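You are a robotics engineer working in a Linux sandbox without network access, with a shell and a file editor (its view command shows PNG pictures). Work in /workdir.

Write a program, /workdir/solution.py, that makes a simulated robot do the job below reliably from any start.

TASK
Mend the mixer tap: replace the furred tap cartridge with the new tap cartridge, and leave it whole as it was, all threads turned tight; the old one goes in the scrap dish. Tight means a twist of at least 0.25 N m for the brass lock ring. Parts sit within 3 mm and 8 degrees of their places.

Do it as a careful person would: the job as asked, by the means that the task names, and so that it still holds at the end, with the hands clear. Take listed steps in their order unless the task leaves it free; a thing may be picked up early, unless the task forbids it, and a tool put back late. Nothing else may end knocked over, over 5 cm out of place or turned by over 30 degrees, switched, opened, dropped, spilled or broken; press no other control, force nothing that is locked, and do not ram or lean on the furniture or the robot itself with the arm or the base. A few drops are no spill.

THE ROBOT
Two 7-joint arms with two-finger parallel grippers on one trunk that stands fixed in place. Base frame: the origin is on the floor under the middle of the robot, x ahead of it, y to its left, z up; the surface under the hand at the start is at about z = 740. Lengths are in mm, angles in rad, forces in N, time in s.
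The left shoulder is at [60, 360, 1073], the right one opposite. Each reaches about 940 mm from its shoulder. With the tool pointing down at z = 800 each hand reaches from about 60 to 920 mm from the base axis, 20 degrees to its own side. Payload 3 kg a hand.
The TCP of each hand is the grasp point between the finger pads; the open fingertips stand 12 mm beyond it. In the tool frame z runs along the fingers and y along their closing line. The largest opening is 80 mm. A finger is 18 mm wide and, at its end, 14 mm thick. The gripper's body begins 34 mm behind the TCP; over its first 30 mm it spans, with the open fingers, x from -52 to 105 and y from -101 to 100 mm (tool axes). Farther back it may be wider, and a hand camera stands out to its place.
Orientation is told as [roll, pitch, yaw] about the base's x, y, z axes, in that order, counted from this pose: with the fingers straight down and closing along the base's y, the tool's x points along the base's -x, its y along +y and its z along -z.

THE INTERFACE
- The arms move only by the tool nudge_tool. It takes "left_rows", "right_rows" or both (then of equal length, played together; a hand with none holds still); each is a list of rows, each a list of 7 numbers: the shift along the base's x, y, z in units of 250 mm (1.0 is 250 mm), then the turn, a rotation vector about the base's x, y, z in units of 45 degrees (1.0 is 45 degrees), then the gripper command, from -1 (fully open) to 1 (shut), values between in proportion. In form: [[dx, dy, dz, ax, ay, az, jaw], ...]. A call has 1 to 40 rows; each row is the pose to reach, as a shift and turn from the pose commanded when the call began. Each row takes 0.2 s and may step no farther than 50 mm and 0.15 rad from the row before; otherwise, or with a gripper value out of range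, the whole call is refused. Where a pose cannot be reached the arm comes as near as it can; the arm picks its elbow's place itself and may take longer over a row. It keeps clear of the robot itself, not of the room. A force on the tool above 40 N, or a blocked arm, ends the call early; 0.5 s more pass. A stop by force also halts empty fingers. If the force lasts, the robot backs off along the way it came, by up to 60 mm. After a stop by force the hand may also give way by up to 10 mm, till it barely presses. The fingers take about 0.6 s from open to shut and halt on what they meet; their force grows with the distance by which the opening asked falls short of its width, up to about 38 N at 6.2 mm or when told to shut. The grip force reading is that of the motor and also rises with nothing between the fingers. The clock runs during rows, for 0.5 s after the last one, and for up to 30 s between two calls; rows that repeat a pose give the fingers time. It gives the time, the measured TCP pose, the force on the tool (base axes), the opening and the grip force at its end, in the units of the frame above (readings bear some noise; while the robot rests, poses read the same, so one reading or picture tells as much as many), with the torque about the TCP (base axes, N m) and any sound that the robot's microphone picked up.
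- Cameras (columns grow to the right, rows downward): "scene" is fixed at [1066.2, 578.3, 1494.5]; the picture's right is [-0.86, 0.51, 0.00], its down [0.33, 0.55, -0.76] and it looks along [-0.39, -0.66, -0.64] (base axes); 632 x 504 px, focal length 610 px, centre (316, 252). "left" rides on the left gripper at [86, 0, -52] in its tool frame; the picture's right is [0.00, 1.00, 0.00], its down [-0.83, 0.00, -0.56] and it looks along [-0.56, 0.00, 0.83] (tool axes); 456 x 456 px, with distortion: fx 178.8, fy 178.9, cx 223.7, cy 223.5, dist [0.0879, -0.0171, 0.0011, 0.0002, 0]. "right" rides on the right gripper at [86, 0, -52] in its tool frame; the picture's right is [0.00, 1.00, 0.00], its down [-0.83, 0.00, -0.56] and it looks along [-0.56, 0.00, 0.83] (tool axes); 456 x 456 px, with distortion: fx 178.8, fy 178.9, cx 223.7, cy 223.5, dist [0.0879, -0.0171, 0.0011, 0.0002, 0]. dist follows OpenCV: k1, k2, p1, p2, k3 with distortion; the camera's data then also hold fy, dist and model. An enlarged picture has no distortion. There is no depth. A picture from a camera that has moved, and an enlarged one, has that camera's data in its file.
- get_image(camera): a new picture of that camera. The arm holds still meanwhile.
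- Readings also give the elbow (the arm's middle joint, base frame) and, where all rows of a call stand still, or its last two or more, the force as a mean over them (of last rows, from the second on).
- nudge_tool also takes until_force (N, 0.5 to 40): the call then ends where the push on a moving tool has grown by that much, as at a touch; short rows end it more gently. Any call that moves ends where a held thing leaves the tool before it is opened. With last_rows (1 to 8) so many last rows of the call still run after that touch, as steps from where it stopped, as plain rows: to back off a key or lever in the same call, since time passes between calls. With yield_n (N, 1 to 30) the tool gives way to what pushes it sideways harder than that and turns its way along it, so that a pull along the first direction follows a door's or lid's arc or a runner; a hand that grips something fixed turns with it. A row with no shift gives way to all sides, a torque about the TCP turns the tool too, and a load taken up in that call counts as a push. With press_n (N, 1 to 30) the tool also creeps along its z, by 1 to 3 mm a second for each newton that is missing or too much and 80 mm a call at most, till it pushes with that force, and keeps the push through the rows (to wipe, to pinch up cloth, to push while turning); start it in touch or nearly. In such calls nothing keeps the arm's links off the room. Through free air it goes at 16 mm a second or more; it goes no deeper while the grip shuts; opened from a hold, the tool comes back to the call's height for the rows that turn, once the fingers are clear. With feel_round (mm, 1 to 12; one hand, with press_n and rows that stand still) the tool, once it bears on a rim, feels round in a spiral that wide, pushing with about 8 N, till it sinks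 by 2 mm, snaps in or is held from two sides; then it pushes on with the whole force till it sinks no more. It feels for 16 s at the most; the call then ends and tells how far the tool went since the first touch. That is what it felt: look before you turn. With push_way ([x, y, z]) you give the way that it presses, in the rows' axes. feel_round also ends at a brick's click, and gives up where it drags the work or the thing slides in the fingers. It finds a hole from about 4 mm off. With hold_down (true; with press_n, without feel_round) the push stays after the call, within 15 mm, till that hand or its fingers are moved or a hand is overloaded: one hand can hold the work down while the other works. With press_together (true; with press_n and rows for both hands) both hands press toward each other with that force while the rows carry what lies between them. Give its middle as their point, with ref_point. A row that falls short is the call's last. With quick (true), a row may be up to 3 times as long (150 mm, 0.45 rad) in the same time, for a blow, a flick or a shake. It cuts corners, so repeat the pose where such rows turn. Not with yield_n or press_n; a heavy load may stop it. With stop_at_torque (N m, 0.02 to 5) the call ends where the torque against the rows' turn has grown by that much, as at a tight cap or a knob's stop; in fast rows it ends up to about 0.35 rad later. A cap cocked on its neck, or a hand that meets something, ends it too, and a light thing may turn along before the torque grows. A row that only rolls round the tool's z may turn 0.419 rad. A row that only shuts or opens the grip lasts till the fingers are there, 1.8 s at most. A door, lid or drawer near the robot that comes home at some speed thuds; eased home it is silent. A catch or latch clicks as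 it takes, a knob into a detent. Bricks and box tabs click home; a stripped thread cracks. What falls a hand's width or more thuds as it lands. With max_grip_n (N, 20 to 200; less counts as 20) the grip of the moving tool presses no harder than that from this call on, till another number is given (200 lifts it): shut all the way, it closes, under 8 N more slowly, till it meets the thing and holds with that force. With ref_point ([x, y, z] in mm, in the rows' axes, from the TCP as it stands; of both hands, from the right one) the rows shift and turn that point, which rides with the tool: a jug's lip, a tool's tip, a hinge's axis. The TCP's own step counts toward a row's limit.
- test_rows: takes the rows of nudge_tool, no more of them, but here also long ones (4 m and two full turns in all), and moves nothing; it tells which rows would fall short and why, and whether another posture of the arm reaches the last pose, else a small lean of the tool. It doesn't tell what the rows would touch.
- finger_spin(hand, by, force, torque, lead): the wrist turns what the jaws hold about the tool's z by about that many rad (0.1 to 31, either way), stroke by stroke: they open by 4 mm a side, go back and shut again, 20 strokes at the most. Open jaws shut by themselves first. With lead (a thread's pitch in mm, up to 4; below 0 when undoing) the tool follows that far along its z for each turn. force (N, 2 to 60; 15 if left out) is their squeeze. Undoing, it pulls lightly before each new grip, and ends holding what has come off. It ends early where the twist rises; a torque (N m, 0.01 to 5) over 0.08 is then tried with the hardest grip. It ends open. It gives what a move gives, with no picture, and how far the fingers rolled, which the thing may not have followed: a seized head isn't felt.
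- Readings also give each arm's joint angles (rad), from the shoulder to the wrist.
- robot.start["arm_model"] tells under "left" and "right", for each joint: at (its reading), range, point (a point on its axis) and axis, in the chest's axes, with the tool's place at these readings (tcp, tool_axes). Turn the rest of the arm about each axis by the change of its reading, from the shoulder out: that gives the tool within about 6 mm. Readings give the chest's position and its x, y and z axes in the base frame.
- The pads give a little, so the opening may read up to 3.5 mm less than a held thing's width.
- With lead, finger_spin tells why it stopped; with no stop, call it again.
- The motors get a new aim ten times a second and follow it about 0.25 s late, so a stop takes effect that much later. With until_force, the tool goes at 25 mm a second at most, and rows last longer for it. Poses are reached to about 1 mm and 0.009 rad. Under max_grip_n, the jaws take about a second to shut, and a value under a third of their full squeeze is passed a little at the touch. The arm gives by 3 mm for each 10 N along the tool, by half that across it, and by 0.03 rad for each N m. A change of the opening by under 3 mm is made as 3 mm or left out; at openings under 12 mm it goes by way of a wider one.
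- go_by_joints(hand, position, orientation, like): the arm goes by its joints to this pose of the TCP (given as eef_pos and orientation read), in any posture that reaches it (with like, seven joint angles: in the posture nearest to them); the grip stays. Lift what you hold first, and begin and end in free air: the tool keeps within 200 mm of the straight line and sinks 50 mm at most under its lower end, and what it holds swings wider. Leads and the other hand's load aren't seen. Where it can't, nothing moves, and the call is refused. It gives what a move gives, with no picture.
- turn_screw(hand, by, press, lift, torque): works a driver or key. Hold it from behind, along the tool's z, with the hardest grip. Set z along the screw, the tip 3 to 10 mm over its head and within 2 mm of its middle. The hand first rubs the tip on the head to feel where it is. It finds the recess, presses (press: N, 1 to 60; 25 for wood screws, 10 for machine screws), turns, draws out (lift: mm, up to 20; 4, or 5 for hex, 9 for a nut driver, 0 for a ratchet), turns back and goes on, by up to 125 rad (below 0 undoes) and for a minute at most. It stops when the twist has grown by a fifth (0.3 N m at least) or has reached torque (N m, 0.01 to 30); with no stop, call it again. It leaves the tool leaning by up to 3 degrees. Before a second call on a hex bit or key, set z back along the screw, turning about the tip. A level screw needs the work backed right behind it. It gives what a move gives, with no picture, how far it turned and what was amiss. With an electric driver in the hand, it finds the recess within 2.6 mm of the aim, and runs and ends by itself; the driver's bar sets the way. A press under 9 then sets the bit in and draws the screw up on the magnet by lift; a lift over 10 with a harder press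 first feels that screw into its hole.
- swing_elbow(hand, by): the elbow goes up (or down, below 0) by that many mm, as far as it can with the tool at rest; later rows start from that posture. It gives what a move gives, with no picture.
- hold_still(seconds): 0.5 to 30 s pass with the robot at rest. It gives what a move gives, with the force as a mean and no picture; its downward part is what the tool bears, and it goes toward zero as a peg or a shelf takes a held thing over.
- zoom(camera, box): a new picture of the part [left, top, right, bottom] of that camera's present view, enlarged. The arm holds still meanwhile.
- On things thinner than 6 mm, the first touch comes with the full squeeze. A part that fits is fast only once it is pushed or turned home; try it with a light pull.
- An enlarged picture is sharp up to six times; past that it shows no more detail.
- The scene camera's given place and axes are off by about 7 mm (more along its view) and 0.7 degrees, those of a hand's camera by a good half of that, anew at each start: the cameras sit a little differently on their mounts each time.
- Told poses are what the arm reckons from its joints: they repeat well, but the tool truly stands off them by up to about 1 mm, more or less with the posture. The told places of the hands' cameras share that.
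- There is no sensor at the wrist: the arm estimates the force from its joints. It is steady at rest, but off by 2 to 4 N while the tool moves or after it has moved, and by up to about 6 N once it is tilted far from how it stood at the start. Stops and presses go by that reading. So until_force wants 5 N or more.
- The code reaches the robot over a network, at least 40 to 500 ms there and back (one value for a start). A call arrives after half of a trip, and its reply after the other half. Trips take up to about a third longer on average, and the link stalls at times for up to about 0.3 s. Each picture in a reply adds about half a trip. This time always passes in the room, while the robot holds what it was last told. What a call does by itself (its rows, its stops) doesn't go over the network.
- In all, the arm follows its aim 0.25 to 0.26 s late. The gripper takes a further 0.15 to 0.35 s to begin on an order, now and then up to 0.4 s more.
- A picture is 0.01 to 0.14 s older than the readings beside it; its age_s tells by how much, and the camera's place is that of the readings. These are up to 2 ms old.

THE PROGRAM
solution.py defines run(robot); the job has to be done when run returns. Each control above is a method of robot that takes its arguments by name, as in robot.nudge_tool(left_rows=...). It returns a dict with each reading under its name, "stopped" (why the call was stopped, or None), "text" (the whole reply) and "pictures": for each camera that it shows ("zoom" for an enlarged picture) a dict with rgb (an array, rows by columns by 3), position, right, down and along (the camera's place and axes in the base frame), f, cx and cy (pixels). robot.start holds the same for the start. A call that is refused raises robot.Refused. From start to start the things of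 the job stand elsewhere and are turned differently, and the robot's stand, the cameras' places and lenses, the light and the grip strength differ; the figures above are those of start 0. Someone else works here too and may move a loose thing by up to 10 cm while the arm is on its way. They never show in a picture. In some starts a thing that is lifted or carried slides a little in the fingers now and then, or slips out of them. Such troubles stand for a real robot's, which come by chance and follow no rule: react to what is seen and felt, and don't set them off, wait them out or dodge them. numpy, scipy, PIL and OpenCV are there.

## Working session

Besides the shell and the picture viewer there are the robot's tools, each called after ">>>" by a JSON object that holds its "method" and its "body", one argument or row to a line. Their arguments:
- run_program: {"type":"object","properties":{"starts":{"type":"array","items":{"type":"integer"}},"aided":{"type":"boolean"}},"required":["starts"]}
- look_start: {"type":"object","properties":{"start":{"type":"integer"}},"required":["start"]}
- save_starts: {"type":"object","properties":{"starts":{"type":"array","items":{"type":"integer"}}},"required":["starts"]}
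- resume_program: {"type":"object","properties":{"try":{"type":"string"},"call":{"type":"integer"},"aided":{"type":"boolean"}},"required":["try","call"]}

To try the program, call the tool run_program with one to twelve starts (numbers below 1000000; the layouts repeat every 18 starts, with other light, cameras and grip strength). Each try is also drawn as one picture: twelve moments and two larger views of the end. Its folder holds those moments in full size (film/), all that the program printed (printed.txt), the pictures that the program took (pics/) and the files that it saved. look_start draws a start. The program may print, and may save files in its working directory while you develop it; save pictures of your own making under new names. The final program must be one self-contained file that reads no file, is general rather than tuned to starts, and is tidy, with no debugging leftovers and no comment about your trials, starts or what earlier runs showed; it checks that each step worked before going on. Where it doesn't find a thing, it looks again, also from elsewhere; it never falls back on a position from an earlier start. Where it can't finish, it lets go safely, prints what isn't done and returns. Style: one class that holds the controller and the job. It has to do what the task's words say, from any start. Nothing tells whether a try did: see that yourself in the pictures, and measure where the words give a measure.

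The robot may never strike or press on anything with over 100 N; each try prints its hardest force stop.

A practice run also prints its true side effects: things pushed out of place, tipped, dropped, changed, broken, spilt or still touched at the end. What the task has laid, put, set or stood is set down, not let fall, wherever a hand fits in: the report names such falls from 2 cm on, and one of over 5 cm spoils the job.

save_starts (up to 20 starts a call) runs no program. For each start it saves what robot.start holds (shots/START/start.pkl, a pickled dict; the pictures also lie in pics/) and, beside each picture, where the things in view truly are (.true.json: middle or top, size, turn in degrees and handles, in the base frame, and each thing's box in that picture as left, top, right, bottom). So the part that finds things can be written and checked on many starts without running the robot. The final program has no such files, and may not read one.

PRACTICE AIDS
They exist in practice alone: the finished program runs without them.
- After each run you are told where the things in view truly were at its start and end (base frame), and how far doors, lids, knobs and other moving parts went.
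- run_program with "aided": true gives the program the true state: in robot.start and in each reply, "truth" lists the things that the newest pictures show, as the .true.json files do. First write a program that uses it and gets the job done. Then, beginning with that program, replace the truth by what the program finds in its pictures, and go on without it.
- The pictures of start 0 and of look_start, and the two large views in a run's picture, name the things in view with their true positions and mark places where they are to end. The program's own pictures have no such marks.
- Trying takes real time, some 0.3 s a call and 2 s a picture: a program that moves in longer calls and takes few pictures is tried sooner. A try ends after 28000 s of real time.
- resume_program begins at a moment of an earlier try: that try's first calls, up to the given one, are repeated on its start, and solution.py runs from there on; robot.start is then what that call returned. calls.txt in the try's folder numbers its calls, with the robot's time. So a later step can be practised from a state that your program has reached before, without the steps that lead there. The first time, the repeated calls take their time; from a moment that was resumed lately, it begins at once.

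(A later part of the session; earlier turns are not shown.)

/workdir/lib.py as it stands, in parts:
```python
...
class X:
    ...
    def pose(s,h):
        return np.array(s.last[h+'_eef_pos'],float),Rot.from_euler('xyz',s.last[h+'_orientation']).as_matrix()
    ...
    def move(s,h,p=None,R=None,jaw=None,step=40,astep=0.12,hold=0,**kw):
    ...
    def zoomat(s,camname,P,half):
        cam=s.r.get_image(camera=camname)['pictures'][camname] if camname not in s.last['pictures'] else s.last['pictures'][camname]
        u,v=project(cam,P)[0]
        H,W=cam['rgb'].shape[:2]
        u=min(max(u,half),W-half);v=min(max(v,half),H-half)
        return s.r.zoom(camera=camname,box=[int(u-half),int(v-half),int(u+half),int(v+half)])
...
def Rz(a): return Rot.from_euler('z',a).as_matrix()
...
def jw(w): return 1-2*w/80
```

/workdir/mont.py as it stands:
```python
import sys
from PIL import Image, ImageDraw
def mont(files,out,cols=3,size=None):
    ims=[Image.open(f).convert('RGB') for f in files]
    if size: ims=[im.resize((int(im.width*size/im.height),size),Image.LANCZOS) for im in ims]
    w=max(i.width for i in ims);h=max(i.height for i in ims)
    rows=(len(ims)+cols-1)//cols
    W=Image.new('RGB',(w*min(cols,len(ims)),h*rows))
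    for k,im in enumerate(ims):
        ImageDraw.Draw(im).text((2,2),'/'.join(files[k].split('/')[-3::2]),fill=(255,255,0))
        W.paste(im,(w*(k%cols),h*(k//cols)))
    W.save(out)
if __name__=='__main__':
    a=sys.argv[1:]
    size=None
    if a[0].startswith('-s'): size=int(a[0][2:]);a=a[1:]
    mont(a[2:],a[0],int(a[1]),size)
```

View /workdir/tmp/a.png

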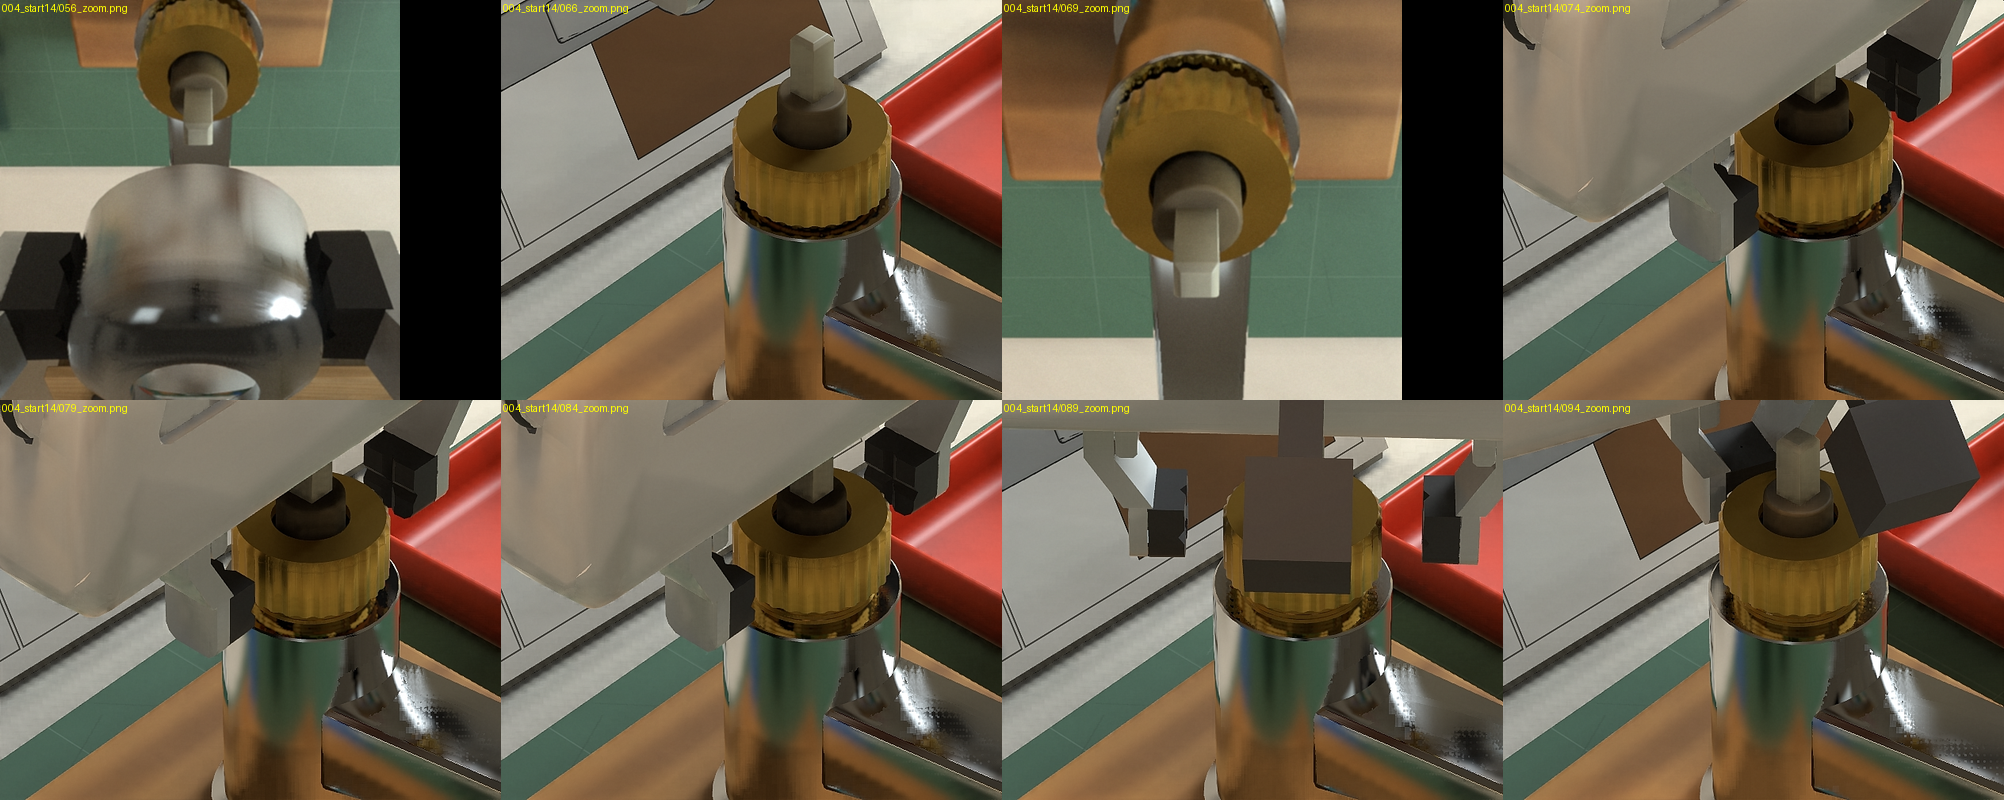

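View /workdir/runs/004_start14/film.png

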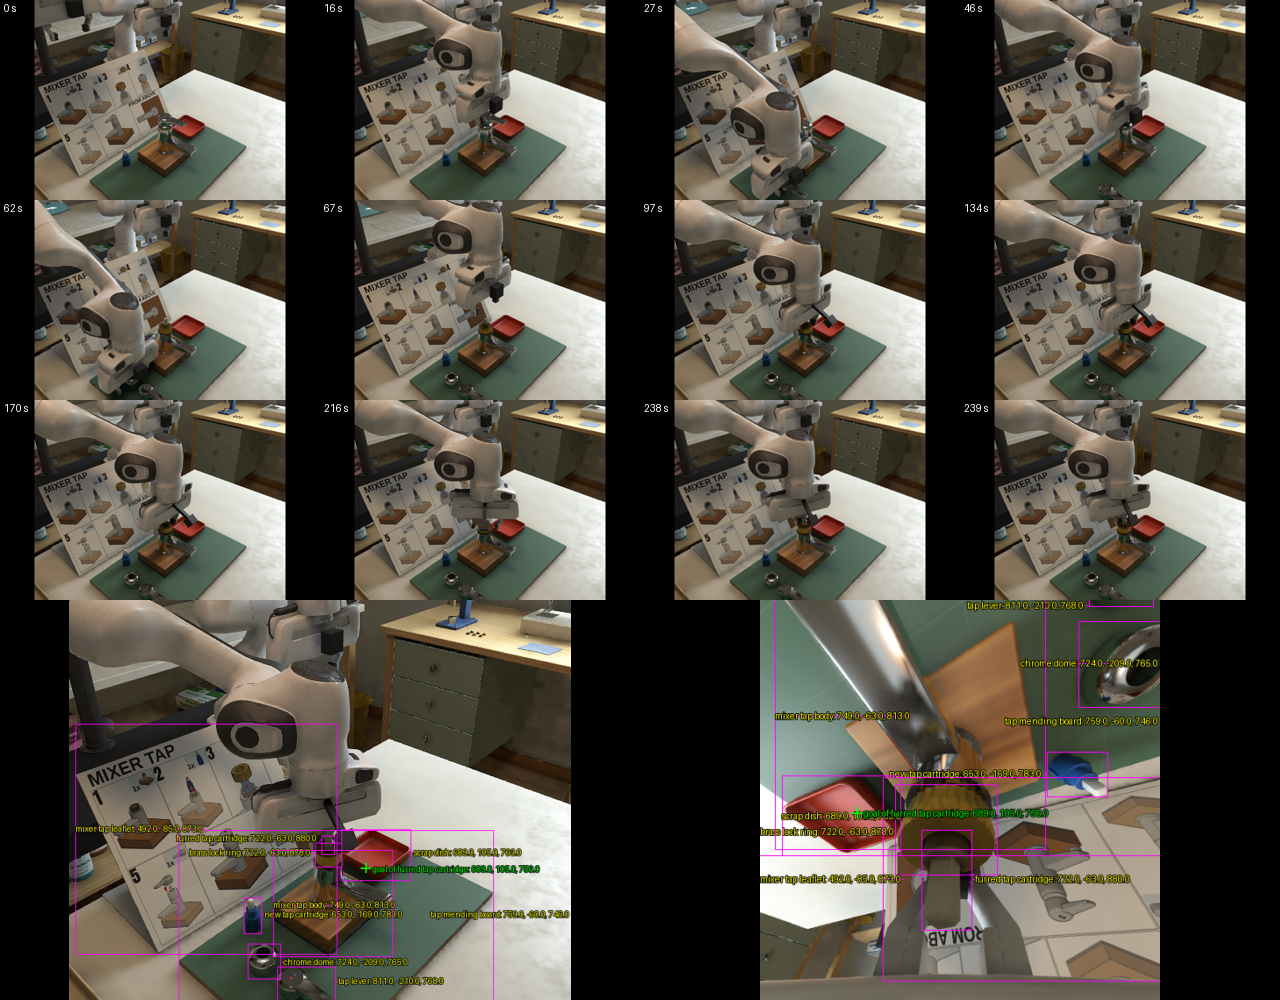

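```bash
cd /workdir; cat > e4.py <<'EOF'
def run(robot):
    x=X(robot)
    D=np.array([724,-60,877.])
    def tr():
        r=robot.get_image(camera='scene')
        print('      ',[(t['name'][:9],t['centre'],t['yaw'],t['tilt'],t['foot_top_z']) for t in r['truth'] if t['name'] in ('brass lock ring','mixer tap body')])
    h='right'
    x.cmd[h]=(x.pose(h)[0],np.eye(3)); x.jaw[h]=jw(56)
    z=878
    x.move(h,[724,-60,z],Rz(-1.5),astep=0.4)
    for s in range(5):
        x.move(h,jaw=1)
        for k in range(1,6):
            z+=1.5*1.0/6.283
            x.move(h,[724,-60,z],Rz(-1.5+k),astep=0.3,hold=2)
            if k in (1,5) or s>2: tr()
        x.move(h,[724,-60,z+2],hold=2)
        tr()
        x.move(h,[724,-60,z],hold=2)
        x.move(h,jaw=jw(56))
        x.move(h,None,Rz(1),astep=0.4)
        x.move(h,None,Rz(-1.5),astep=0.4)
EOF
cat lib.py e4.py > solution.py
```

```text
(no output)
```

>>> {"method": "resume_program", "body": {
  "try": "004_start14",
  "call": 59,
  "aided": true
}}

```text
start 14: the program ran to its end; ended at 185 s after 77 calls; force stops 0; side effects: none; picture: runs/005_start14/film.png
truly, at the start (base frame, mm): new tap cartridge middle [653.0, -169.0, 783.0], turned -85.0 degrees; chrome dome middle [724.0, -60.0, 877.0], turned 90.0 degrees; tap lever middle [751.0, -60.0, 910.0], turned 90.0 degrees; mixer scrap top [689.0, 105.0, 756.0], turned 90.0 degrees; mixer tap leaflet middle [492.0, -85.0, 873.0], turned 87.0 degrees; scrap dish middle [689.0, 105.0, 763.0], turned 90.0 degrees; mixer tap body middle [751.0, -60.0, 813.0], turned 90.0 degrees; tap mending board middle [759.0, -60.0, 746.0], turned 90.0 degrees
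truly, at the end (base frame, mm): new tap cartridge middle [653.0, -169.0, 783.0], turned -85.0 degrees; brass lock ring middle [724.0, -60.0, 878.0], turned 83.0 degrees; chrome dome middle [724.0, -210.0, 765.0], turned 90.0 degrees; tap lever middle [811.0, -210.0, 768.0], turned 90.0 degrees; furred tap cartridge middle [724.0, -60.0, 880.0], turned 90.0 degrees; mixer scrap top [689.0, 105.0, 756.0], turned 90.0 degrees; mixer tap body middle [752.0, -60.0, 813.0], turned 90.0 degrees; tap mending board middle [759.0, -60.0, 746.0], turned 90.0 degrees; scrap dish middle [689.0, 105.0, 763.0], turned 90.0 degrees; mixer tap leaflet middle [492.0, -85.0, 873.0], turned 87.0 degrees

move t 158.9 pos [724.2, -60.1, 882.3] ori [0.002, 0.0, 0.991] F [-1.3, 1.1, -1.6] T [-0.19, -0.18, 0.26] w 56.4 g 0.1 stop None
move t 161.2 pos [724.0, -60.0, 881.5] ori [0.0, 0.005, -1.505] F [-0.4, 1.6, -1.3] T [-0.27, -0.18, 0.0] w 56.4 g 0.0 stop None
move t 163.1 pos [724.3, -60.1, 881.8] ori [0.0, 0.005, -1.498] F [-0.3, 1.4, -1.7] T [-0.28, -0.17, -0.04] w 40.3 g 35.0 stop None
move t 165.1 pos [724.3, -60.0, 881.8] ori [0.0, 0.0, -0.501] F [-1.1, 0.5, -1.3] T [-0.23, -0.14, 0.24] w 40.3 g 35.1 stop None
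       [('brass loc', [724.0, -60.0, 878.0], -147.0, 0, [869.0, 887.0]), ('mixer tap', [752.0, -60.0, 813.0], 90.0, 0, [752.0, 875.0])]
move t 167.5 pos [724.1, -59.9, 881.8] ori [-0.002, 0.002, 0.499] F [-0.7, 0.9, -1.1] T [-0.23, -0.07, 0.08] w 40.3 g 35.1 stop None
       [('brass loc', [724.0, -60.0, 878.0], -89.0, 0, [869.0, 887.0]), ('mixer tap', [752.0, -60.0, 813.0], 90.0, 0, [752.0, 875.0])]
move t 170.2 pos [723.9, -60.2, 882.5] ori [0.004, 0.002, 1.498] F [-1.1, 0.3, -1.2] T [-0.21, -0.13, 0.11] w 40.3 g 35.4 stop None
       [('brass loc', [724.0, -60.0, 879.0], -32.0, 0, [870.0, 887.0]), ('mixer tap', [752.0, -60.0, 813.0], 90.0, 0, [752.0, 875.0])]
move t 172.7 pos [724.0, -60.0, 882.3] ori [0.003, 0.002, 2.501] F [-0.7, 1.0, -1.8] T [-0.22, 0.12, 0.09] w 40.3 g 35.5 stop None
       [('brass loc', [724.0, -60.0, 879.0], 25.0, 0, [870.0, 887.0]), ('mixer tap', [752.0, -60.0, 813.0], 90.0, 0, [752.0, 875.0])]
move t 175.2 pos [724.2, -60.0, 882.8] ori [-0.002, 0.0, -2.784] F [-0.3, 1.5, -2.0] T [-0.31, 0.08, 0.18] w 40.3 g 35.2 stop None
       [('brass loc', [724.0, -60.0, 879.0], 83.0, 0, [870.0, 888.0]), ('mixer tap', [752.0, -60.0, 813.0], 90.0, 0, [752.0, 875.0])]
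move t 177.0 pos [724.1, -59.9, 884.5] ori [0.0, 0.0, -2.784] F [-0.7, 1.7, -2.1] T [-0.28, 0.04, 0.14] w 40.3 g 35.2 stop None
       [('brass loc', [724.0, -60.0, 881.0], 83.0, 0, [872.0, 889.0]), ('mixer tap', [752.0, -60.0, 813.0], 90.0, 0, [752.0, 875.0])]
move t 178.9 pos [724.2, -59.7, 882.9] ori [0.0, 0.0, -2.784] F [-0.4, 1.4, -1.5] T [-0.25, -0.02, 0.19] w 40.3 g 34.8 stop None
move t 180.2 pos [724.2, -59.8, 883.0] ori [0.0, 0.0, -2.784] F [-0.4, 1.4, -1.0] T [-0.25, -0.02, 0.2] w 56.4 g 0.0 stop None
move t 182.4 pos [724.4, -60.2, 882.7] ori [0.002, -0.002, 0.99] F [-0.5, 1.1, -0.6] T [-0.37, 0.01, 0.16] w 56.4 g 0.1 stop None
move t 184.7 pos [724.0, -60.0, 883.0] ori [0.002, 0.003, -1.51] F [-0.9, 0.4, -1.9] T [-0.15, -0.07, 0.24] w 56.4 g 0.1 stop None
```

```bash
cd /workdir; cat runs/005*/printed.txt | cut -c1-200
```

```text
move t 71.4 pos [724.2, -59.6, 878.1] ori [0.0, 0.003, -1.511] F [-2.1, 0.3, -1.5] T [-0.13, -0.33, 0.03] w 56.1 g 0.1 stop None
move t 73.5 pos [724.3, -59.7, 878.2] ori [0.0, 0.004, -1.504] F [-1.9, -0.1, -0.8] T [-0.09, -0.3, -0.01] w 39.9 g 35.4 stop None
move t 75.5 pos [723.8, -60.2, 878.5] ori [0.0, 0.004, -0.499] F [0.1, -0.3, -3.0] T [-0.17, -0.02, 0.16] w 39.9 g 35.2 stop None
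       [('brass loc', [724.0, -60.0, 874.0], 148.0, 0, [865.0, 882.0]), ('mixer tap', [752.0, -60.0, 813.0], 90.0, 0, [752.0, 875.0])]
move t 77.9 pos [723.8, -60.6, 878.8] ori [0.002, 0.005, 0.504] F [-3.5, -0.4, 0.5] T [-0.13, -0.21, 0.18] w 39.9 g 35.5 stop None
move t 79.9 pos [724.3, -60.8, 879.0] ori [0.003, 0.002, 1.506] F [1.5, -0.7, -2.2] T [-0.13, -0.34, 0.01] w 39.9 g 35.5 stop None
move t 81.9 pos [724.7, -60.6, 879.1] ori [0.003, 0.002, 2.503] F [-0.2, 0.0, -1.3] T [-0.13, -0.39, 0.17] w 39.9 g 34.8 stop None
move t 83.9 pos [724.6, -60.1, 879.4] ori [0.004, 0.003, -2.779] F [3.3, 0.5, -3.5] T [-0.4, -0.23, 0.13] w 39.9 g 34.8 stop None
       [('brass loc', [724.0, -60.0, 875.0], 18.0, 0, [866.0, 883.0]), ('mixer tap', [752.0, -60.0, 813.0], 90.0, 0, [752.0, 875.0])]
move t 85.8 pos [724.5, -60.1, 879.4] ori [0.004, 0.003, -2.779] F [4.5, 0.8, -5.6] T [-0.28, -0.22, 0.11] w 39.9 g 35.2 stop None
       [('brass loc', [724.0, -60.0, 875.0], 18.0, 0, [866.0, 883.0]), ('mixer tap', [752.0, -60.0, 813.0], 90.0, 0, [752.0, 875.0])]
move t 87.6 pos [724.5, -60.1, 879.4] ori [0.004, 0.003, -2.782] F [-1.3, 0.0, -2.2] T [-0.37, -0.24, 0.18] w 39.9 g 35.4 stop None
move t 89.0 pos [724.5, -60.1, 879.4] ori [0.004, 0.003, -2.784] F [-1.5, 0.3, -2.0] T [-0.38, -0.23, 0.14] w 55.8 g 0.0 stop None
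move t 91.4 pos [723.9, -59.5, 878.8] ori [0.003, -0.002, 0.991] F [-0.8, 1.4, -0.5] T [-0.26, -0.02, 0.05] w 55.8 g 0.1 stop None
move t 93.6 pos [724.3, -60.3, 879.1] ori [0.002, 0.002, -1.513] F [-1.5, 0.5, -1.2] T [-0.11, -0.21, 0.03] w 55.8 g 0.0 stop None
move t 95.5 pos [724.1, -59.9, 879.0] ori [0.002, 0.002, -1.504] F [-0.8, 0.6, -0.9] T [-0.14, -0.22, 0.06] w 39.6 g 35.5 stop None
move t 97.5 pos [724.0, -60.0, 879.2] ori [0.002, 0.002, -0.497] F [-0.9, -0.8, 0.4] T [-0.12, 0.03, 0.24] w 39.6 g 34.9 stop None
       [('brass loc', [724.0, -60.0, 875.0], 75.0, 0, [866.0, 883.0]), ('mixer tap', [752.0, -60.0, 813.0], 90.0, 0, [752.0, 875.0])]
move t 100.0 pos [724.0, -60.2, 879.4] ori [0.002, 0.001, 0.497] F [-1.0, -0.2, -0.8] T [-0.18, -0.37, 0.15] w 39.6 g 34.6 stop None
move t 102.0 pos [724.2, -60.3, 879.8] ori [0.003, 0.002, 1.497] F [-1.7, 2.7, -1.5] T [-0.46, -0.28, 0.31] w 39.6 g 35.3 stop None
move t 104.0 pos [724.3, -60.2, 880.0] ori [0.003, 0.004, 2.499] F [-1.1, 2.2, -1.0] T [-0.35, -0.17, 0.34] w 39.6 g 34.6 stop None
move t 106.0 pos [724.4, -60.0, 880.2] ori [0.004, 0.002, -2.787] F [-1.4, 2.4, -1.5] T [-0.42, -0.13, 0.32] w 39.6 g 35.0 stop None
       [('brass loc', [724.0, -60.0, 876.0], -56.0, 0, [867.0, 884.0]), ('mixer tap', [752.0, -60.0, 813.0], 90.0, 0, [752.0, 875.0])]
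move t 107.8 pos [724.4, -60.0, 880.2] ori [0.004, 0.002, -2.787] F [-0.9, 2.7, -6.7] T [-0.41, -0.16, 0.31] w 39.6 g 35.4 stop None
       [('brass loc', [724.0, -60.0, 876.0], -56.0, 0, [867.0, 884.0]), ('mixer tap', [752.0, -60.0, 813.0], 90.0, 0, [752.0, 875.0])]
move t 109.6 pos [724.4, -60.0, 880.2] ori [0.004, 0.002, -2.787] F [-2.0, 2.0, -2.4] T [-0.43, -0.13, 0.31] w 39.6 g 35.1 stop None
move t 111.1 pos [724.4, -60.0, 880.3] ori [0.004, 0.002, -2.787] F [-1.2, 2.2, -1.6] T [-0.42, -0.13, 0.27] w 55.8 g 0.1 stop None
move t 113.4 pos [724.4, -59.4, 880.1] ori [-0.002, 0.0, 0.998] F [-1.5, 0.1, 0.2] T [-0.1, -0.24, 0.17] w 55.8 g 0.0 stop None
move t 115.6 pos [723.7, -60.3, 879.8] ori [-0.002, 0.004, -1.506] F [0.0, 1.1, -0.6] T [-0.17, 0.12, 0.33] w 55.8 g 0.0 stop None
move t 117.5 pos [723.9, -59.9, 880.1] ori [-0.002, 0.003, -1.499] F [-0.2, 1.0, -0.7] T [-0.16, 0.14, 0.28] w 39.9 g 34.9 stop None
move t 119.5 pos [723.7, -60.1, 880.3] ori [-0.002, 0.003, -0.501] F [-1.1, 1.1, 0.1] T [-0.19, -0.36, 0.19] w 39.9 g 35.1 stop None
       [('brass loc', [724.0, -60.0, 876.0], 1.0, 0, [868.0, 885.0]), ('mixer tap', [752.0, -60.0, 813.0], 90.0, 0, [752.0, 875.0])]
move t 121.9 pos [723.9, -60.5, 880.4] ori [-0.002, 0.005, 0.497] F [-1.8, 1.2, -0.4] T [-0.45, -0.27, 0.14] w 39.9 g 35.1 stop None
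move t 124.0 pos [724.1, -60.7, 880.6] ori [0.0, 0.005, 1.499] F [0.5, 1.5, -2.5] T [-0.27, 0.0, 0.11] w 39.9 g 35.3 stop None
move t 125.9 pos [724.3, -60.5, 880.9] ori [0.0, 0.003, 2.503] F [2.2, -1.0, -2.0] T [-0.19, -0.02, -0.06] w 39.9 g 35.1 stop None
move t 128.0 pos [724.3, -60.0, 881.1] ori [-0.001, 0.004, -2.786] F [-1.1, 0.7, -2.1] T [-0.3, -0.14, 0.25] w 39.9 g 35.1 stop None
       [('brass loc', [724.0, -60.0, 877.0], -130.0, 0, [869.0, 886.0]), ('mixer tap', [752.0, -60.0, 813.0], 90.0, 0, [752.0, 875.0])]
move t 129.8 pos [724.3, -60.0, 881.1] ori [-0.001, 0.004, -2.786] F [-0.9, 1.2, -7.2] T [-0.28, -0.17, 0.26] w 39.9 g 35.2 stop None
       [('brass loc', [724.0, -60.0, 877.0], -130.0, 0, [869.0, 886.0]), ('mixer tap', [752.0, -60.0, 813.0], 90.0, 0, [752.0, 875.0])]
move t 131.7 pos [724.3, -60.0, 881.1] ori [-0.001, 0.004, -2.786] F [-1.9, 0.5, -2.9] T [-0.29, -0.13, 0.26] w 39.9 g 35.1 stop None
move t 133.1 pos [724.3, -60.0, 881.2] ori [-0.001, 0.004, -2.786] F [-1.2, 0.8, -2.0] T [-0.29, -0.14, 0.22] w 55.8 g 0.1 stop None
move t 135.3 pos [724.2, -60.5, 880.3] ori [0.004, 0.002, 0.993] F [-0.3, 1.4, -2.9] T [-0.18, -0.06, 0.07] w 55.8 g 0.1 stop None
move t 137.6 pos [724.3, -60.0, 880.8] ori [-0.003, 0.0, -1.508] F [-1.0, -1.1, 0.1] T [-0.04, -0.15, 0.19] w 55.8 g 0.0 stop None
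move t 139.5 pos [724.3, -59.9, 880.8] ori [-0.003, 0.0, -1.504] F [-1.1, -1.3, 0.0] T [-0.04, -0.16, 0.2] w 40.3 g 34.8 stop None
move t 141.5 pos [724.0, -60.1, 881.0] ori [-0.003, 0.002, -0.497] F [0.5, -0.8, -1.6] T [-0.16, 0.04, 0.23] w 40.3 g 35.0 stop None
       [('brass loc', [724.0, -60.0, 877.0], -73.0, 0, [869.0, 886.0]), ('mixer tap', [752.0, -60.0, 813.0], 90.0, 0, [752.0, 875.0])]
move t 144.1 pos [724.0, -60.3, 881.2] ori [-0.004, 0.002, 0.501] F [-1.1, -0.1, -1.3] T [-0.15, -0.19, 0.18] w 40.3 g 34.6 stop None
       [('brass loc', [724.0, -60.0, 877.0], -16.0, 0, [869.0, 886.0]), ('mixer tap', [752.0, -60.0, 813.0], 90.0, 0, [752.0, 875.0])]
move t 146.5 pos [724.0, -60.5, 881.6] ori [-0.002, 0.002, 1.499] F [-0.9, 1.7, -1.9] T [-0.25, -0.19, 0.2] w 40.3 g 34.7 stop None
       [('brass loc', [724.0, -60.0, 878.0], 42.0, 0, [869.0, 886.0]), ('mixer tap', [752.0, -60.0, 813.0], 90.0, 0, [752.0, 875.0])]
move t 149.0 pos [723.9, -60.1, 881.8] ori [-0.004, 0.002, 2.497] F [-1.8, -1.4, -1.6] T [0.07, -0.07, 0.09] w 40.3 g 35.0 stop None
       [('brass loc', [724.0, -60.0, 878.0], 99.0, 0, [869.0, 886.0]), ('mixer tap', [752.0, -60.0, 813.0], 90.0, 0, [752.0, 875.0])]
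move t 151.4 pos [724.0, -60.0, 881.9] ori [0.003, -0.002, -2.786] F [-0.4, 1.6, -0.5] T [-0.17, 0.07, 0.14] w 40.3 g 34.8 stop None
       [('brass loc', [724.0, -60.0, 878.0], 156.0, 0, [869.0, 887.0]), ('mixer tap', [752.0, -60.0, 813.0], 90.0, 0, [752.0, 875.0])]
move t 153.5 pos [724.1, -60.0, 883.9] ori [0.003, -0.002, -2.786] F [-0.4, 2.0, -1.6] T [-0.13, 0.05, 0.12] w 40.3 g 34.7 stop None
       [('brass loc', [724.0, -60.0, 880.0], 156.0, 0, [871.0, 889.0]), ('mixer tap', [752.0, -60.0, 813.0], 90.0, 0, [752.0, 875.0])]
move t 155.3 pos [724.3, -59.9, 881.8] ori [0.003, -0.002, -2.786] F [-0.4, 2.0, -0.8] T [-0.19, 0.11, 0.13] w 40.3 g 34.2 stop None
move t 156.7 pos [724.3, -60.0, 881.8] ori [0.003, -0.002, -2.786] F [-0.5, 1.9, -1.0] T [-0.19, 0.11, 0.13] w 56.4 g 0.1 stop None
move t 158.9 pos [724.2, -60.1, 882.3] ori [0.002, 0.0, 0.991] F [-1.3, 1.1, -1.6] T [-0.19, -0.18, 0.26] w 56.4 g 0.1 stop None
move t 161.2 pos [724.0, -60.0, 881.5] ori [0.0, 0.005, -1.505] F [-0.4, 1.6, -1.3] T [-0.27, -0.18, 0.0] w 56.4 g 0.0 stop None
move t 163.1 pos [724.3, -60.1, 881.8] ori [0.0, 0.005, -1.498] F [-0.3, 1.4, -1.7] T [-0.28, -0.17, -0.04] w 40.3 g 35.0 stop None
move t 165.1 pos [724.3, -60.0, 881.8] ori [0.0, 0.0, -0.501] F [-1.1, 0.5, -1.3] T [-0.23, -0.14, 0.24] w 40.3 g 35.1 stop None
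       [('brass loc', [724.0, -60.0, 878.0], -147.0, 0, [869.0, 887.0]), ('mixer tap', [752.0, -60.0, 813.0], 90.0, 0, [752.0, 875.0])]
move t 167.5 pos [724.1, -59.9, 881.8] ori [-0.002, 0.002, 0.499] F [-0.7, 0.9, -1.1] T [-0.23, -0.07, 0.08] w 40.3 g 35.1 stop None
       [('brass loc', [724.0, -60.0, 878.0], -89.0, 0, [869.0, 887.0]), ('mixer tap', [752.0, -60.0, 813.0], 90.0, 0, [752.0, 875.0])]
move t 170.2 pos [723.9, -60.2, 882.5] ori [0.004, 0.002, 1.498] F [-1.1, 0.3, -1.2] T [-0.21, -0.13, 0.11] w 40.3 g 35.4 stop None
       [('brass loc', [724.0, -60.0, 879.0], -32.0, 0, [870.0, 887.0]), ('mixer tap', [752.0, -60.0, 813.0], 90.0, 0, [752.0, 875.0])]
move t 172.7 pos [724.0, -60.0, 882.3] ori [0.003, 0.002, 2.501] F [-0.7, 1.0, -1.8] T [-0.22, 0.12, 0.09] w 40.3 g 35.5 stop None
       [('brass loc', [724.0, -60.0, 879.0], 25.0, 0, [870.0, 887.0]), ('mixer tap', [752.0, -60.0, 813.0], 90.0, 0, [752.0, 875.0])]
move t 175.2 pos [724.2, -60.0, 882.8] ori [-0.002, 0.0, -2.784] F [-0.3, 1.5, -2.0] T [-0.31, 0.08, 0.18] w 40.3 g 35.2 stop None
       [('brass loc', [724.0, -60.0, 879.0], 83.0, 0, [870.0, 888.0]), ('mixer tap', [752.0, -60.0, 813.0], 90.0, 0, [752.0, 875.0])]
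move t 177.0 pos [724.1, -59.9, 884.5] ori [0.0, 0.0, -2.784] F [-0.7, 1.7, -2.1] T [-0.28, 0.04, 0.14] w 40.3 g 35.2 stop None
       [('brass loc', [724.0, -60.0, 881.0], 83.0, 0, [872.0, 889.0]), ('mixer tap', [752.0, -60.0, 813.0], 90.0, 0, [752.0, 875.0])]
move t 178.9 pos [724.2, -59.7, 882.9] ori [0.0, 0.0, -2.784] F [-0.4, 1.4, -1.5] T [-0.25, -0.02, 0.19] w 40.3 g 34.8 stop None
move t 180.2 pos [724.2, -59.8, 883.0] ori [0.0, 0.0, -2.784] F [-0.4, 1.4, -1.0] T [-0.25, -0.02, 0.2] w 56.4 g 0.0 stop None
move t 182.4 pos [724.4, -60.2, 882.7] ori [0.002, -0.002, 0.99] F [-0.5, 1.1, -0.6] T [-0.37, 0.01, 0.16] w 56.4 g 0.1 stop None
move t 184.7 pos [724.0, -60.0, 883.0] ori [0.002, 0.003, -1.51] F [-0.9, 0.4, -1.9] T [-0.15, -0.07, 0.24] w 56.4 g 0.1 stop None
```

```bash
cd /workdir; tail -c 300 runs/005*/calls.txt; cat >> lib.py <<'EOF'
def tr(robot,names=None,cam='scene'):
    r=robot.get_image(camera=cam)
    print('      ',[(t['name'][:9],t['centre'],t['yaw'],t['tilt'],t['foot_top_z']) for t in r['truth'] if t['name'] in (names or ('brass lock ring','mixer tap body','new tap cartridge','furred tap cartridge','chrome dome','tap lever'))])
EOF
cat > e5.py <<'EOF'
def run(robot):
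    x=X(robot)
    D=np.array([724,-60,877.])
    h='right'
    x.cmd[h]=(np.array([724,-60,883.]),Rz(-1.5)); x.jaw[h]=jw(56)
    def see(z=880):
        x.zoomat('scene',[D[0],D[1],z],42); tr(robot)
    x.move(h,[724,-60,880],Rz(0),astep=0.4)
    x.move(h,jaw=1)
    x.move(h,[724,-60,960],step=15)
    x.zoomat('right',[D[0],D[1],940],80)
    x.move(h,[D[0]+100,D[1]+130,960])
    x.move(h,[D[0]+100,D[1]+130,790])
    x.move(h,[D[0]+100,D[1]+130,755],until_force=6)
    x.move(h,jaw=jw(56))
    x.zoomat('right',[D[0]+100,D[1]+130,760],80)
    x.move(h,[D[0]+100,D[1]+130,960])
    x.move(h,[D[0],D[1],930])
    see()
    x.zoomat('right',[D[0],D[1],885],50)
    x.move(h,[D[0],D[1],893],step=15,jaw=jw(40))
    x.move(h,jaw=1)
    x.zoomat('right',[D[0],D[1],885],80)
    for k in range(6):
        x.move(h,[D[0],D[1],895+2*k],hold=1)
    see()
    x.move(h,[D[0],D[1],940],step=15)
    x.zoomat('right',[D[0],D[1],900],80)
    x.move(h,[D[0],D[1],970],step=15)
    x.move(h,[689,105,970])
    x.move(h,[689,105,820])
    x.move(h,[689,105,780],until_force=6)
    x.move(h,jaw=jw(40))
    x.move(h,[689,105,970])
    see(870)
    x.move(h,[D[0]+60,D[1],930])
    x.zoomat('right',[D[0],D[1],875],38)
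    x.move(h,[D[0],D[1],920])
    x.zoomat('right',[D[0],D[1],875],38)
    x.move(h,[D[0],D[1],920],Rz(1.57),astep=0.4)
    x.zoomat('right',[D[0],D[1],875],38)
    x.move(h,[D[0],D[1],920],Rz(3.1),astep=0.4)
    x.zoomat('right',[D[0],D[1],875],38)
    x.move(h,[D[0],D[1],950],Rz(0))
EOF
cat lib.py e5.py > solution.py
```

```text
_tool
124 168.0 s get_image
125 170.2 s nudge_tool
126 170.5 s get_image
127 172.7 s nudge_tool
128 173.0 s get_image
129 175.2 s nudge_tool
130 175.4 s get_image
131 177.0 s nudge_tool
132 177.3 s get_image
133 178.9 s nudge_tool
134 180.2 s nudge_tool
135 182.4 s nudge_tool
136 184.7 s nudge_tool
```

>>> {"method": "resume_program", "body": {
  "try": "005_start14",
  "call": 136,
  "aided": true
}}

```text
start 14: the program crashed; ended at 237 s after 50 calls; force stops 3, the hardest at 60 N; side effects: mixer body was pushed out of place; picture: runs/006_start14/film.png
truly, at the start (base frame, mm): new tap cartridge middle [653.0, -169.0, 783.0], turned -85.0 degrees; chrome dome middle [724.0, -60.0, 877.0], turned 90.0 degrees; tap lever middle [751.0, -60.0, 910.0], turned 90.0 degrees; mixer scrap top [689.0, 105.0, 756.0], turned 90.0 degrees; mixer tap leaflet middle [492.0, -85.0, 873.0], turned 87.0 degrees; scrap dish middle [689.0, 105.0, 763.0], turned 90.0 degrees; mixer tap body middle [751.0, -60.0, 813.0], turned 90.0 degrees; tap mending board middle [759.0, -60.0, 746.0], turned 90.0 degrees
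truly, at the end (base frame, mm): new tap cartridge middle [631.0, -218.0, 783.0], turned 13.0 degrees; brass lock ring middle [800.0, 47.0, 760.0], turned -149.0 degrees; chrome dome middle [708.0, -245.0, 765.0], turned 122.0 degrees; tap lever middle [811.0, -210.0, 768.0], turned 90.0 degrees; furred tap cartridge middle [654.0, -139.0, 880.0], turned 75.0 degrees; mixer scrap top [689.0, 105.0, 756.0], turned 90.0 degrees; tap mending board middle [759.0, -60.0, 746.0], turned 90.0 degrees; mixer tap body middle [680.0, -146.0, 813.0], turned 75.0 degrees; scrap dish middle [689.0, 105.0, 763.0], turned 90.0 degrees; mixer tap leaflet middle [493.0, -66.0, 873.0], turned 86.0 degrees; ironing tray middle [634.0, -525.0, 755.0], turned 180.0 degrees
18, 0.021] F [-0.3, 0.1, -1.4] T [-0.15, -0.11, 0.1] w 39.9 g 0.1 stop None
     ['hardest press of base, trunk or arm so far: 44 N', 'stops so far: 3, the hardest at 60 N']
move t 229.4 pos [702.0, 56.1, 867.0] ori [-0.028, -0.018, 0.021] F [0.1, 1.5, -1.2] T [-0.24, 0.04, 0.21] w 39.9 g 0.0 stop None
     ['right hand out of reach, approached as far as the arm can: row 2 (row 2: the arm would meet the other arm; short by 10.0 mm and 0.0 rad)', 'hardest press of base, trunk or arm so far: 44 N', 'stops so far: 3, the hardest at 60 N']
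       [('new tap c', [635.0, -216.0, 783.0], 0.0, 0, [752.0, 814.0]), ('brass loc', [800.0, 47.0, 760.0], -149.0, 180, [752.0, 769.0]), ('chrome do', [712.0, -240.0, 765.0], 113.0, 0, [752.0, 779.0]), ('tap lever', [811.0, -210.0, 768.0], 90.0, 0, [752.0, 784.0]), ('furred ta', [670.0, -138.0, 880.0], 80.0, 0, [849.0, 911.0]), ('mixer tap', [697.0, -142.0, 813.0], 80.0, 0, [752.0, 875.0])]
move t 233.3 pos [797.0, -107.9, 827.8] ori [-0.028, -0.018, 0.021] F [-1.0, -0.5, -0.9] T [-0.01, -0.15, 0.23] w 39.9 g 0.1 stop None
     ['hardest press of base, trunk or arm so far: 44 N', 'stops so far: 3, the hardest at 60 N']
move t 235.6 pos [775.3, -114.0, 835.3] ori [-0.042, -0.028, 0.045] F [0.2, 0.4, -0.5] T [-0.16, 0.07, 0.19] w 39.9 g 0.1 stop stopped in row 2 (right hand): the force on the tool passed its limit at 49 N (the readings are from after the stop); the commanded pose is now the measured one
     ['hardest press of base, trunk or arm so far: 44 N', 'stops so far: 4, the hardest at 60 N', 'stopped in row 2 (right hand): the force on the tool passed its limit at 49 N (the readings are from after the stop); the commanded pose is now the measured one']
Traceback (most recent call last):
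  File "solution.py", line 93, in run
    x.move(h,[D[0],D[1],920],Rz(1.57),astep=0.4)
    ~~~~~~^^^^^^^^^^^^^^^^^^^^^^^^^^^^^^^^^^^^^^
  File "solution.py", line 32, in move
    s.last=s.r.nudge_tool(**{h+'_rows':rows},**kw)
           ~~~~~~~~~~~~~~^^^^^^^^^^^^^^^^^^^^^^^^^
Refused: row 1 steps farther than a row can; nothing moved
```

```bash
cd /workdir; R=runs/006*; cat $R/printed.txt | cut -c1-400; python3 mont.py -s456 tmp/a.png 4 $R/pics/*zoom.png
```

```text
move t 186.3 pos [724.2, -60.3, 879.9] ori [-0.002, 0.002, 0.003] F [-1.4, 1.5, -1.8] T [-0.26, -0.14, 0.15] w 56.4 g 0.0 stop None
move t 188.2 pos [724.4, -60.4, 880.2] ori [-0.002, 0.001, 0.0] F [-1.4, 1.5, -1.8] T [-0.23, -0.17, 0.14] w 40.6 g 34.9 stop None
move t 190.2 pos [723.9, -60.2, 959.5] ori [-0.002, 0.001, 0.0] F [-0.9, 1.8, -2.4] T [-0.31, -0.06, 0.25] w 40.6 g 35.2 stop None
move t 192.6 pos [772.7, 5.2, 959.1] ori [-0.002, 0.0, 0.002] F [0.0, -0.5, -2.4] T [-0.08, -0.12, 0.08] w 40.6 g 35.5 stop None
     ['right hand out of reach, approached as far as the arm can: row 3 (row 3: the arm is stretched; short by 17.0 mm and 0.0 rad)']
move t 194.6 pos [773.1, 4.6, 811.4] ori [-0.004, -0.002, 0.0] F [-1.7, 0.9, 0.2] T [-0.03, -0.03, 0.12] w 40.6 g 35.1 stop stopped in row 5 (right hand): the force on the tool passed its limit at 60 N (the readings are from after the stop); the commanded pose is now the measured one
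     ['stops so far: 1, the hardest at 60 N', 'stopped in row 5 (right hand): the force on the tool passed its limit at 60 N (the readings are from after the stop); the commanded pose is now the measured one']
move t 195.8 pos [774.3, 5.6, 811.8] ori [-0.007, -0.002, 0.0] F [-2.8, 2.6, 0.7] T [-0.25, -0.28, 0.16] w 40.6 g 34.8 stop stopped in row 2 (right hand): the force on the tool changed by as much as was asked; the commanded pose now lies on the row's line, as far along as the tool got
     ['right hand out of reach, approached as far as the arm can: row 1 (row 1: the arm is stretched; short by 28.0 mm and 0.0 rad)', 'stops so far: 1, the hardest at 60 N', "stopped in row 2 (right hand): the force on the tool changed by as much as was asked; the commanded pose now lies on the row's line, as far along as the tool got"]
move t 197.6 pos [773.3, 7.3, 811.3] ori [-0.012, -0.002, -0.002] F [-3.0, 4.7, -0.4] T [-0.29, -0.18, 0.16] w 55.1 g 0.0 stop None
     ['stops so far: 1, the hardest at 60 N']
move t 199.7 pos [775.8, 8.1, 822.1] ori [-0.005, 0.002, -0.002] F [-1.0, 1.1, -0.6] T [-0.15, -0.17, 0.11] w 55.4 g 0.1 stop None
     ['right hand out of reach, approached as far as the arm can: row 1 (row 1: the arm is stretched; short by 22.0 mm and 0.0 rad)', 'the right forearm leant on something, up to 16 N', 'stops so far: 1, the hardest at 60 N']
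move t 201.8 pos [720.5, -66.0, 825.3] ori [-0.044, -0.007, 0.028] F [-2.1, -0.9, 0.0] T [-0.19, -0.18, 0.22] w 55.4 g 0.1 stop stopped in row 5 (right hand): the force on the tool passed its limit at 49 N (the readings are from after the stop); the commanded pose is now the measured one
     ['the right forearm leant on something, up to 10 N', 'stops so far: 2, the hardest at 60 N', 'stopped in row 5 (right hand): the force on the tool passed its limit at 49 N (the readings are from after the stop); the commanded pose is now the measured one']
       [('new tap c', [635.0, -216.0, 783.0], 0.0, 0, [752.0, 814.0]), ('brass loc', [800.0, 47.0, 760.0], -149.0, 180, [752.0, 769.0]), ('chrome do', [712.0, -240.0, 765.0], 113.0, 0, [752.0, 779.0]), ('tap lever', [811.0, -210.0, 768.0], 90.0, 0, [752.0, 784.0]), ('furred ta', [670.0, -138.0, 880.0], 80.0, 0, [849.0, 911.0]), ('mixer tap', [697.0, -142.0, 813.0], 80.0, 0, [752.0, 875.0])]
move t 205.9 pos [723.7, -56.2, 893.2] ori [-0.03, -0.016, 0.023] F [-1.5, 1.3, -0.9] T [0.08, 0.0, 0.12] w 39.6 g 0.0 stop None
     ['stops so far: 2, the hardest at 60 N']
move t 207.3 pos [723.8, -56.2, 893.0] ori [-0.03, -0.016, 0.023] F [-1.5, 1.2, -0.9] T [0.08, -0.01, 0.12] w 0.0 g 27.1 stop None
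     ['stops so far: 2, the hardest at 60 N']
move t 209.4 pos [723.6, -56.0, 895.3] ori [-0.03, -0.016, 0.023] F [-1.9, 1.1, -0.9] T [0.06, -0.01, 0.18] w 0.0 g 27.1 stop None
     ['stops so far: 2, the hardest at 60 N']
move t 210.6 pos [723.6, -56.1, 897.3] ori [-0.03, -0.016, 0.023] F [-1.4, 0.9, -1.9] T [0.08, 0.04, 0.2] w 0.0 g 27.1 stop None
     ['stops so far: 2, the hardest at 60 N']
move t 211.8 pos [723.4, -56.3, 898.9] ori [-0.03, -0.016, 0.023] F [-0.9, 0.5, -1.5] T [0.13, 0.08, 0.21] w 0.0 g 27.2 stop None
     ['stops so far: 2, the hardest at 60 N']
move t 213.0 pos [723.8, -56.0, 901.0] ori [-0.03, -0.016, 0.023] F [-1.6, 1.0, -2.1] T [0.05, 0.05, 0.17] w 0.0 g 27.4 stop None
     ['stops so far: 2, the hardest at 60 N']
move t 214.2 pos [723.8, -55.9, 902.9] ori [-0.03, -0.016, 0.023] F [-1.5, 1.1, -1.9] T [-0.02, 0.07, 0.23] w 0.0 g 27.3 stop None
     ['stops so far: 2, the hardest at 60 N']
move t 215.4 pos [723.7, -56.0, 904.9] ori [-0.03, -0.016, 0.023] F [-1.4, 0.2, -1.6] T [-0.02, 0.05, 0.28] w 0.0 g 27.1 stop None
     ['stops so far: 2, the hardest at 60 N']
       [('new tap c', [635.0, -216.0, 783.0], 0.0, 0, [752.0, 814.0]), ('brass loc', [800.0, 47.0, 760.0], -149.0, 180, [752.0, 769.0]), ('chrome do', [712.0, -240.0, 765.0], 113.0, 0, [752.0, 779.0]), ('tap lever', [811.0, -210.0, 768.0], 90.0, 0, [752.0, 784.0]), ('furred ta', [670.0, -138.0, 880.0], 80.0, 0, [849.0, 911.0]), ('mixer tap', [697.0, -142.0, 813.0], 80.0, 0, [752.0, 875.0])]
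move t 218.2 pos [723.9, -55.8, 940.0] ori [-0.03, -0.014, 0.023] F [-1.7, 1.6, -2.3] T [-0.13, -0.29, 0.27] w 0.0 g 27.4 stop None
     ['stops so far: 2, the hardest at 60 N']
move t 220.3 pos [724.0, -56.0, 970.2] ori [-0.03, -0.014, 0.023] F [-1.1, 2.1, -2.9] T [-0.23, -0.18, 0.35] w 0.0 g 27.6 stop None
     ['stops so far: 2, the hardest at 60 N']
move t 223.3 pos [705.2, 31.7, 969.7] ori [-0.03, -0.009, 0.022] F [-1.4, 1.0, -1.3] T [-0.13, -0.25, 0.24] w 0.0 g 27.0 stop None
     ['right hand out of reach, approached as far as the arm can: row 3 (row 3: the arm would meet the other arm; short by 11.0 mm and 0.0 rad)', 'stops so far: 2, the hardest at 60 N']
move t 225.2 pos [706.2, 31.8, 823.0] ori [-0.03, -0.012, 0.023] F [-0.4, -0.2, -0.6] T [-0.05, -0.15, 0.17] w 0.0 g 26.8 stop None
     ['the right forearm leant on something, up to 37 N', 'hardest press of base, trunk or arm so far: 37 N', 'stops so far: 2, the hardest at 60 N']
move t 226.8 pos [707.5, 31.0, 813.5] ori [-0.028, -0.018, 0.021] F [-0.2, 0.1, -1.3] T [-0.15, -0.11, 0.1] w 0.0 g 27.2 stop stopped in row 1 (right hand): the arm was blocked (forearm on something outside); the commanded pose is now the measured one
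     ['the right forearm leant on something, up to 44 N', 'hardest press of base, trunk or arm so far: 44 N', 'stops so far: 3, the hardest at 60 N', 'stopped in row 1 (right hand): the arm was blocked (forearm on something outside); the commanded pose is now the measured one']
move t 228.2 pos [707.8, 30.8, 813.6] ori [-0.028, -0.018, 0.021] F [-0.3, 0.1, -1.4] T [-0.15, -0.11, 0.1] w 39.9 g 0.1 stop None
     ['hardest press of base, trunk or arm so far: 44 N', 'stops so far: 3, the hardest at 60 N']
move t 229.4 pos [702.0, 56.1, 867.0] ori [-0.028, -0.018, 0.021] F [0.1, 1.5, -1.2] T [-0.24, 0.04, 0.21] w 39.9 g 0.0 stop None
     ['right hand out of reach, approached as far as the arm can: row 2 (row 2: the arm would meet the other arm; short by 10.0 mm and 0.0 rad)', 'hardest press of base, trunk or arm so far: 44 N', 'stops so far: 3, the hardest at 60 N']
       [('new tap c', [635.0, -216.0, 783.0], 0.0, 0, [752.0, 814.0]), ('brass loc', [800.0, 47.0, 760.0], -149.0, 180, [752.0, 769.0]), ('chrome do', [712.0, -240.0, 765.0], 113.0, 0, [752.0, 779.0]), ('tap lever', [811.0, -210.0, 768.0], 90.0, 0, [752.0, 784.0]), ('furred ta', [670.0, -138.0, 880.0], 80.0, 0, [849.0, 911.0]), ('mixer tap', [697.0, -142.0, 813.0], 80.0, 0, [752.0, 875.0])]
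move t 233.3 pos [797.0, -107.9, 827.8] ori [-0.028, -0.018, 0.021] F [-1.0, -0.5, -0.9] T [-0.01, -0.15, 0.23] w 39.9 g 0.1 stop None
     ['hardest press of base, trunk or arm so far: 44 N', 'stops so far: 3, the hardest at 60 N']
move t 235.6 pos [775.3, -114.0, 835.3] ori [-0.042, -0.028, 0.045] F [0.2, 0.4, -0.5] T [-0.16, 0.07, 0.19] w 39.9 g 0.1 stop stopped in row 2 (right hand): the force on the tool passed its limit at 49 N (the readings are from after the stop); the commanded pose is now the measured one
     ['hardest press of base, trunk or arm so far: 44 N', 'stops so far: 4, the hardest at 60 N', 'stopped in row 2 (right hand): the force on the tool passed its limit at 49 N (the readings are from after the stop); the commanded pose is now the measured one']
Traceback (most recent call last):
  File "solution.py", line 93, in run
    x.move(h,[D[0],D[1],920],Rz(1.57),astep=0.4)
    ~~~~~~^^^^^^^^^^^^^^^^^^^^^^^^^^^^^^^^^^^^^^
  File "solution.py", line 32, in move
    s.last=s.r.nudge_tool(**{h+'_rows':rows},**kw)
           ~~~~~~~~~~~~~~^^^^^^^^^^^^^^^^^^^^^^^^^
Refused: row 1 steps farther than a row can; nothing moved
```

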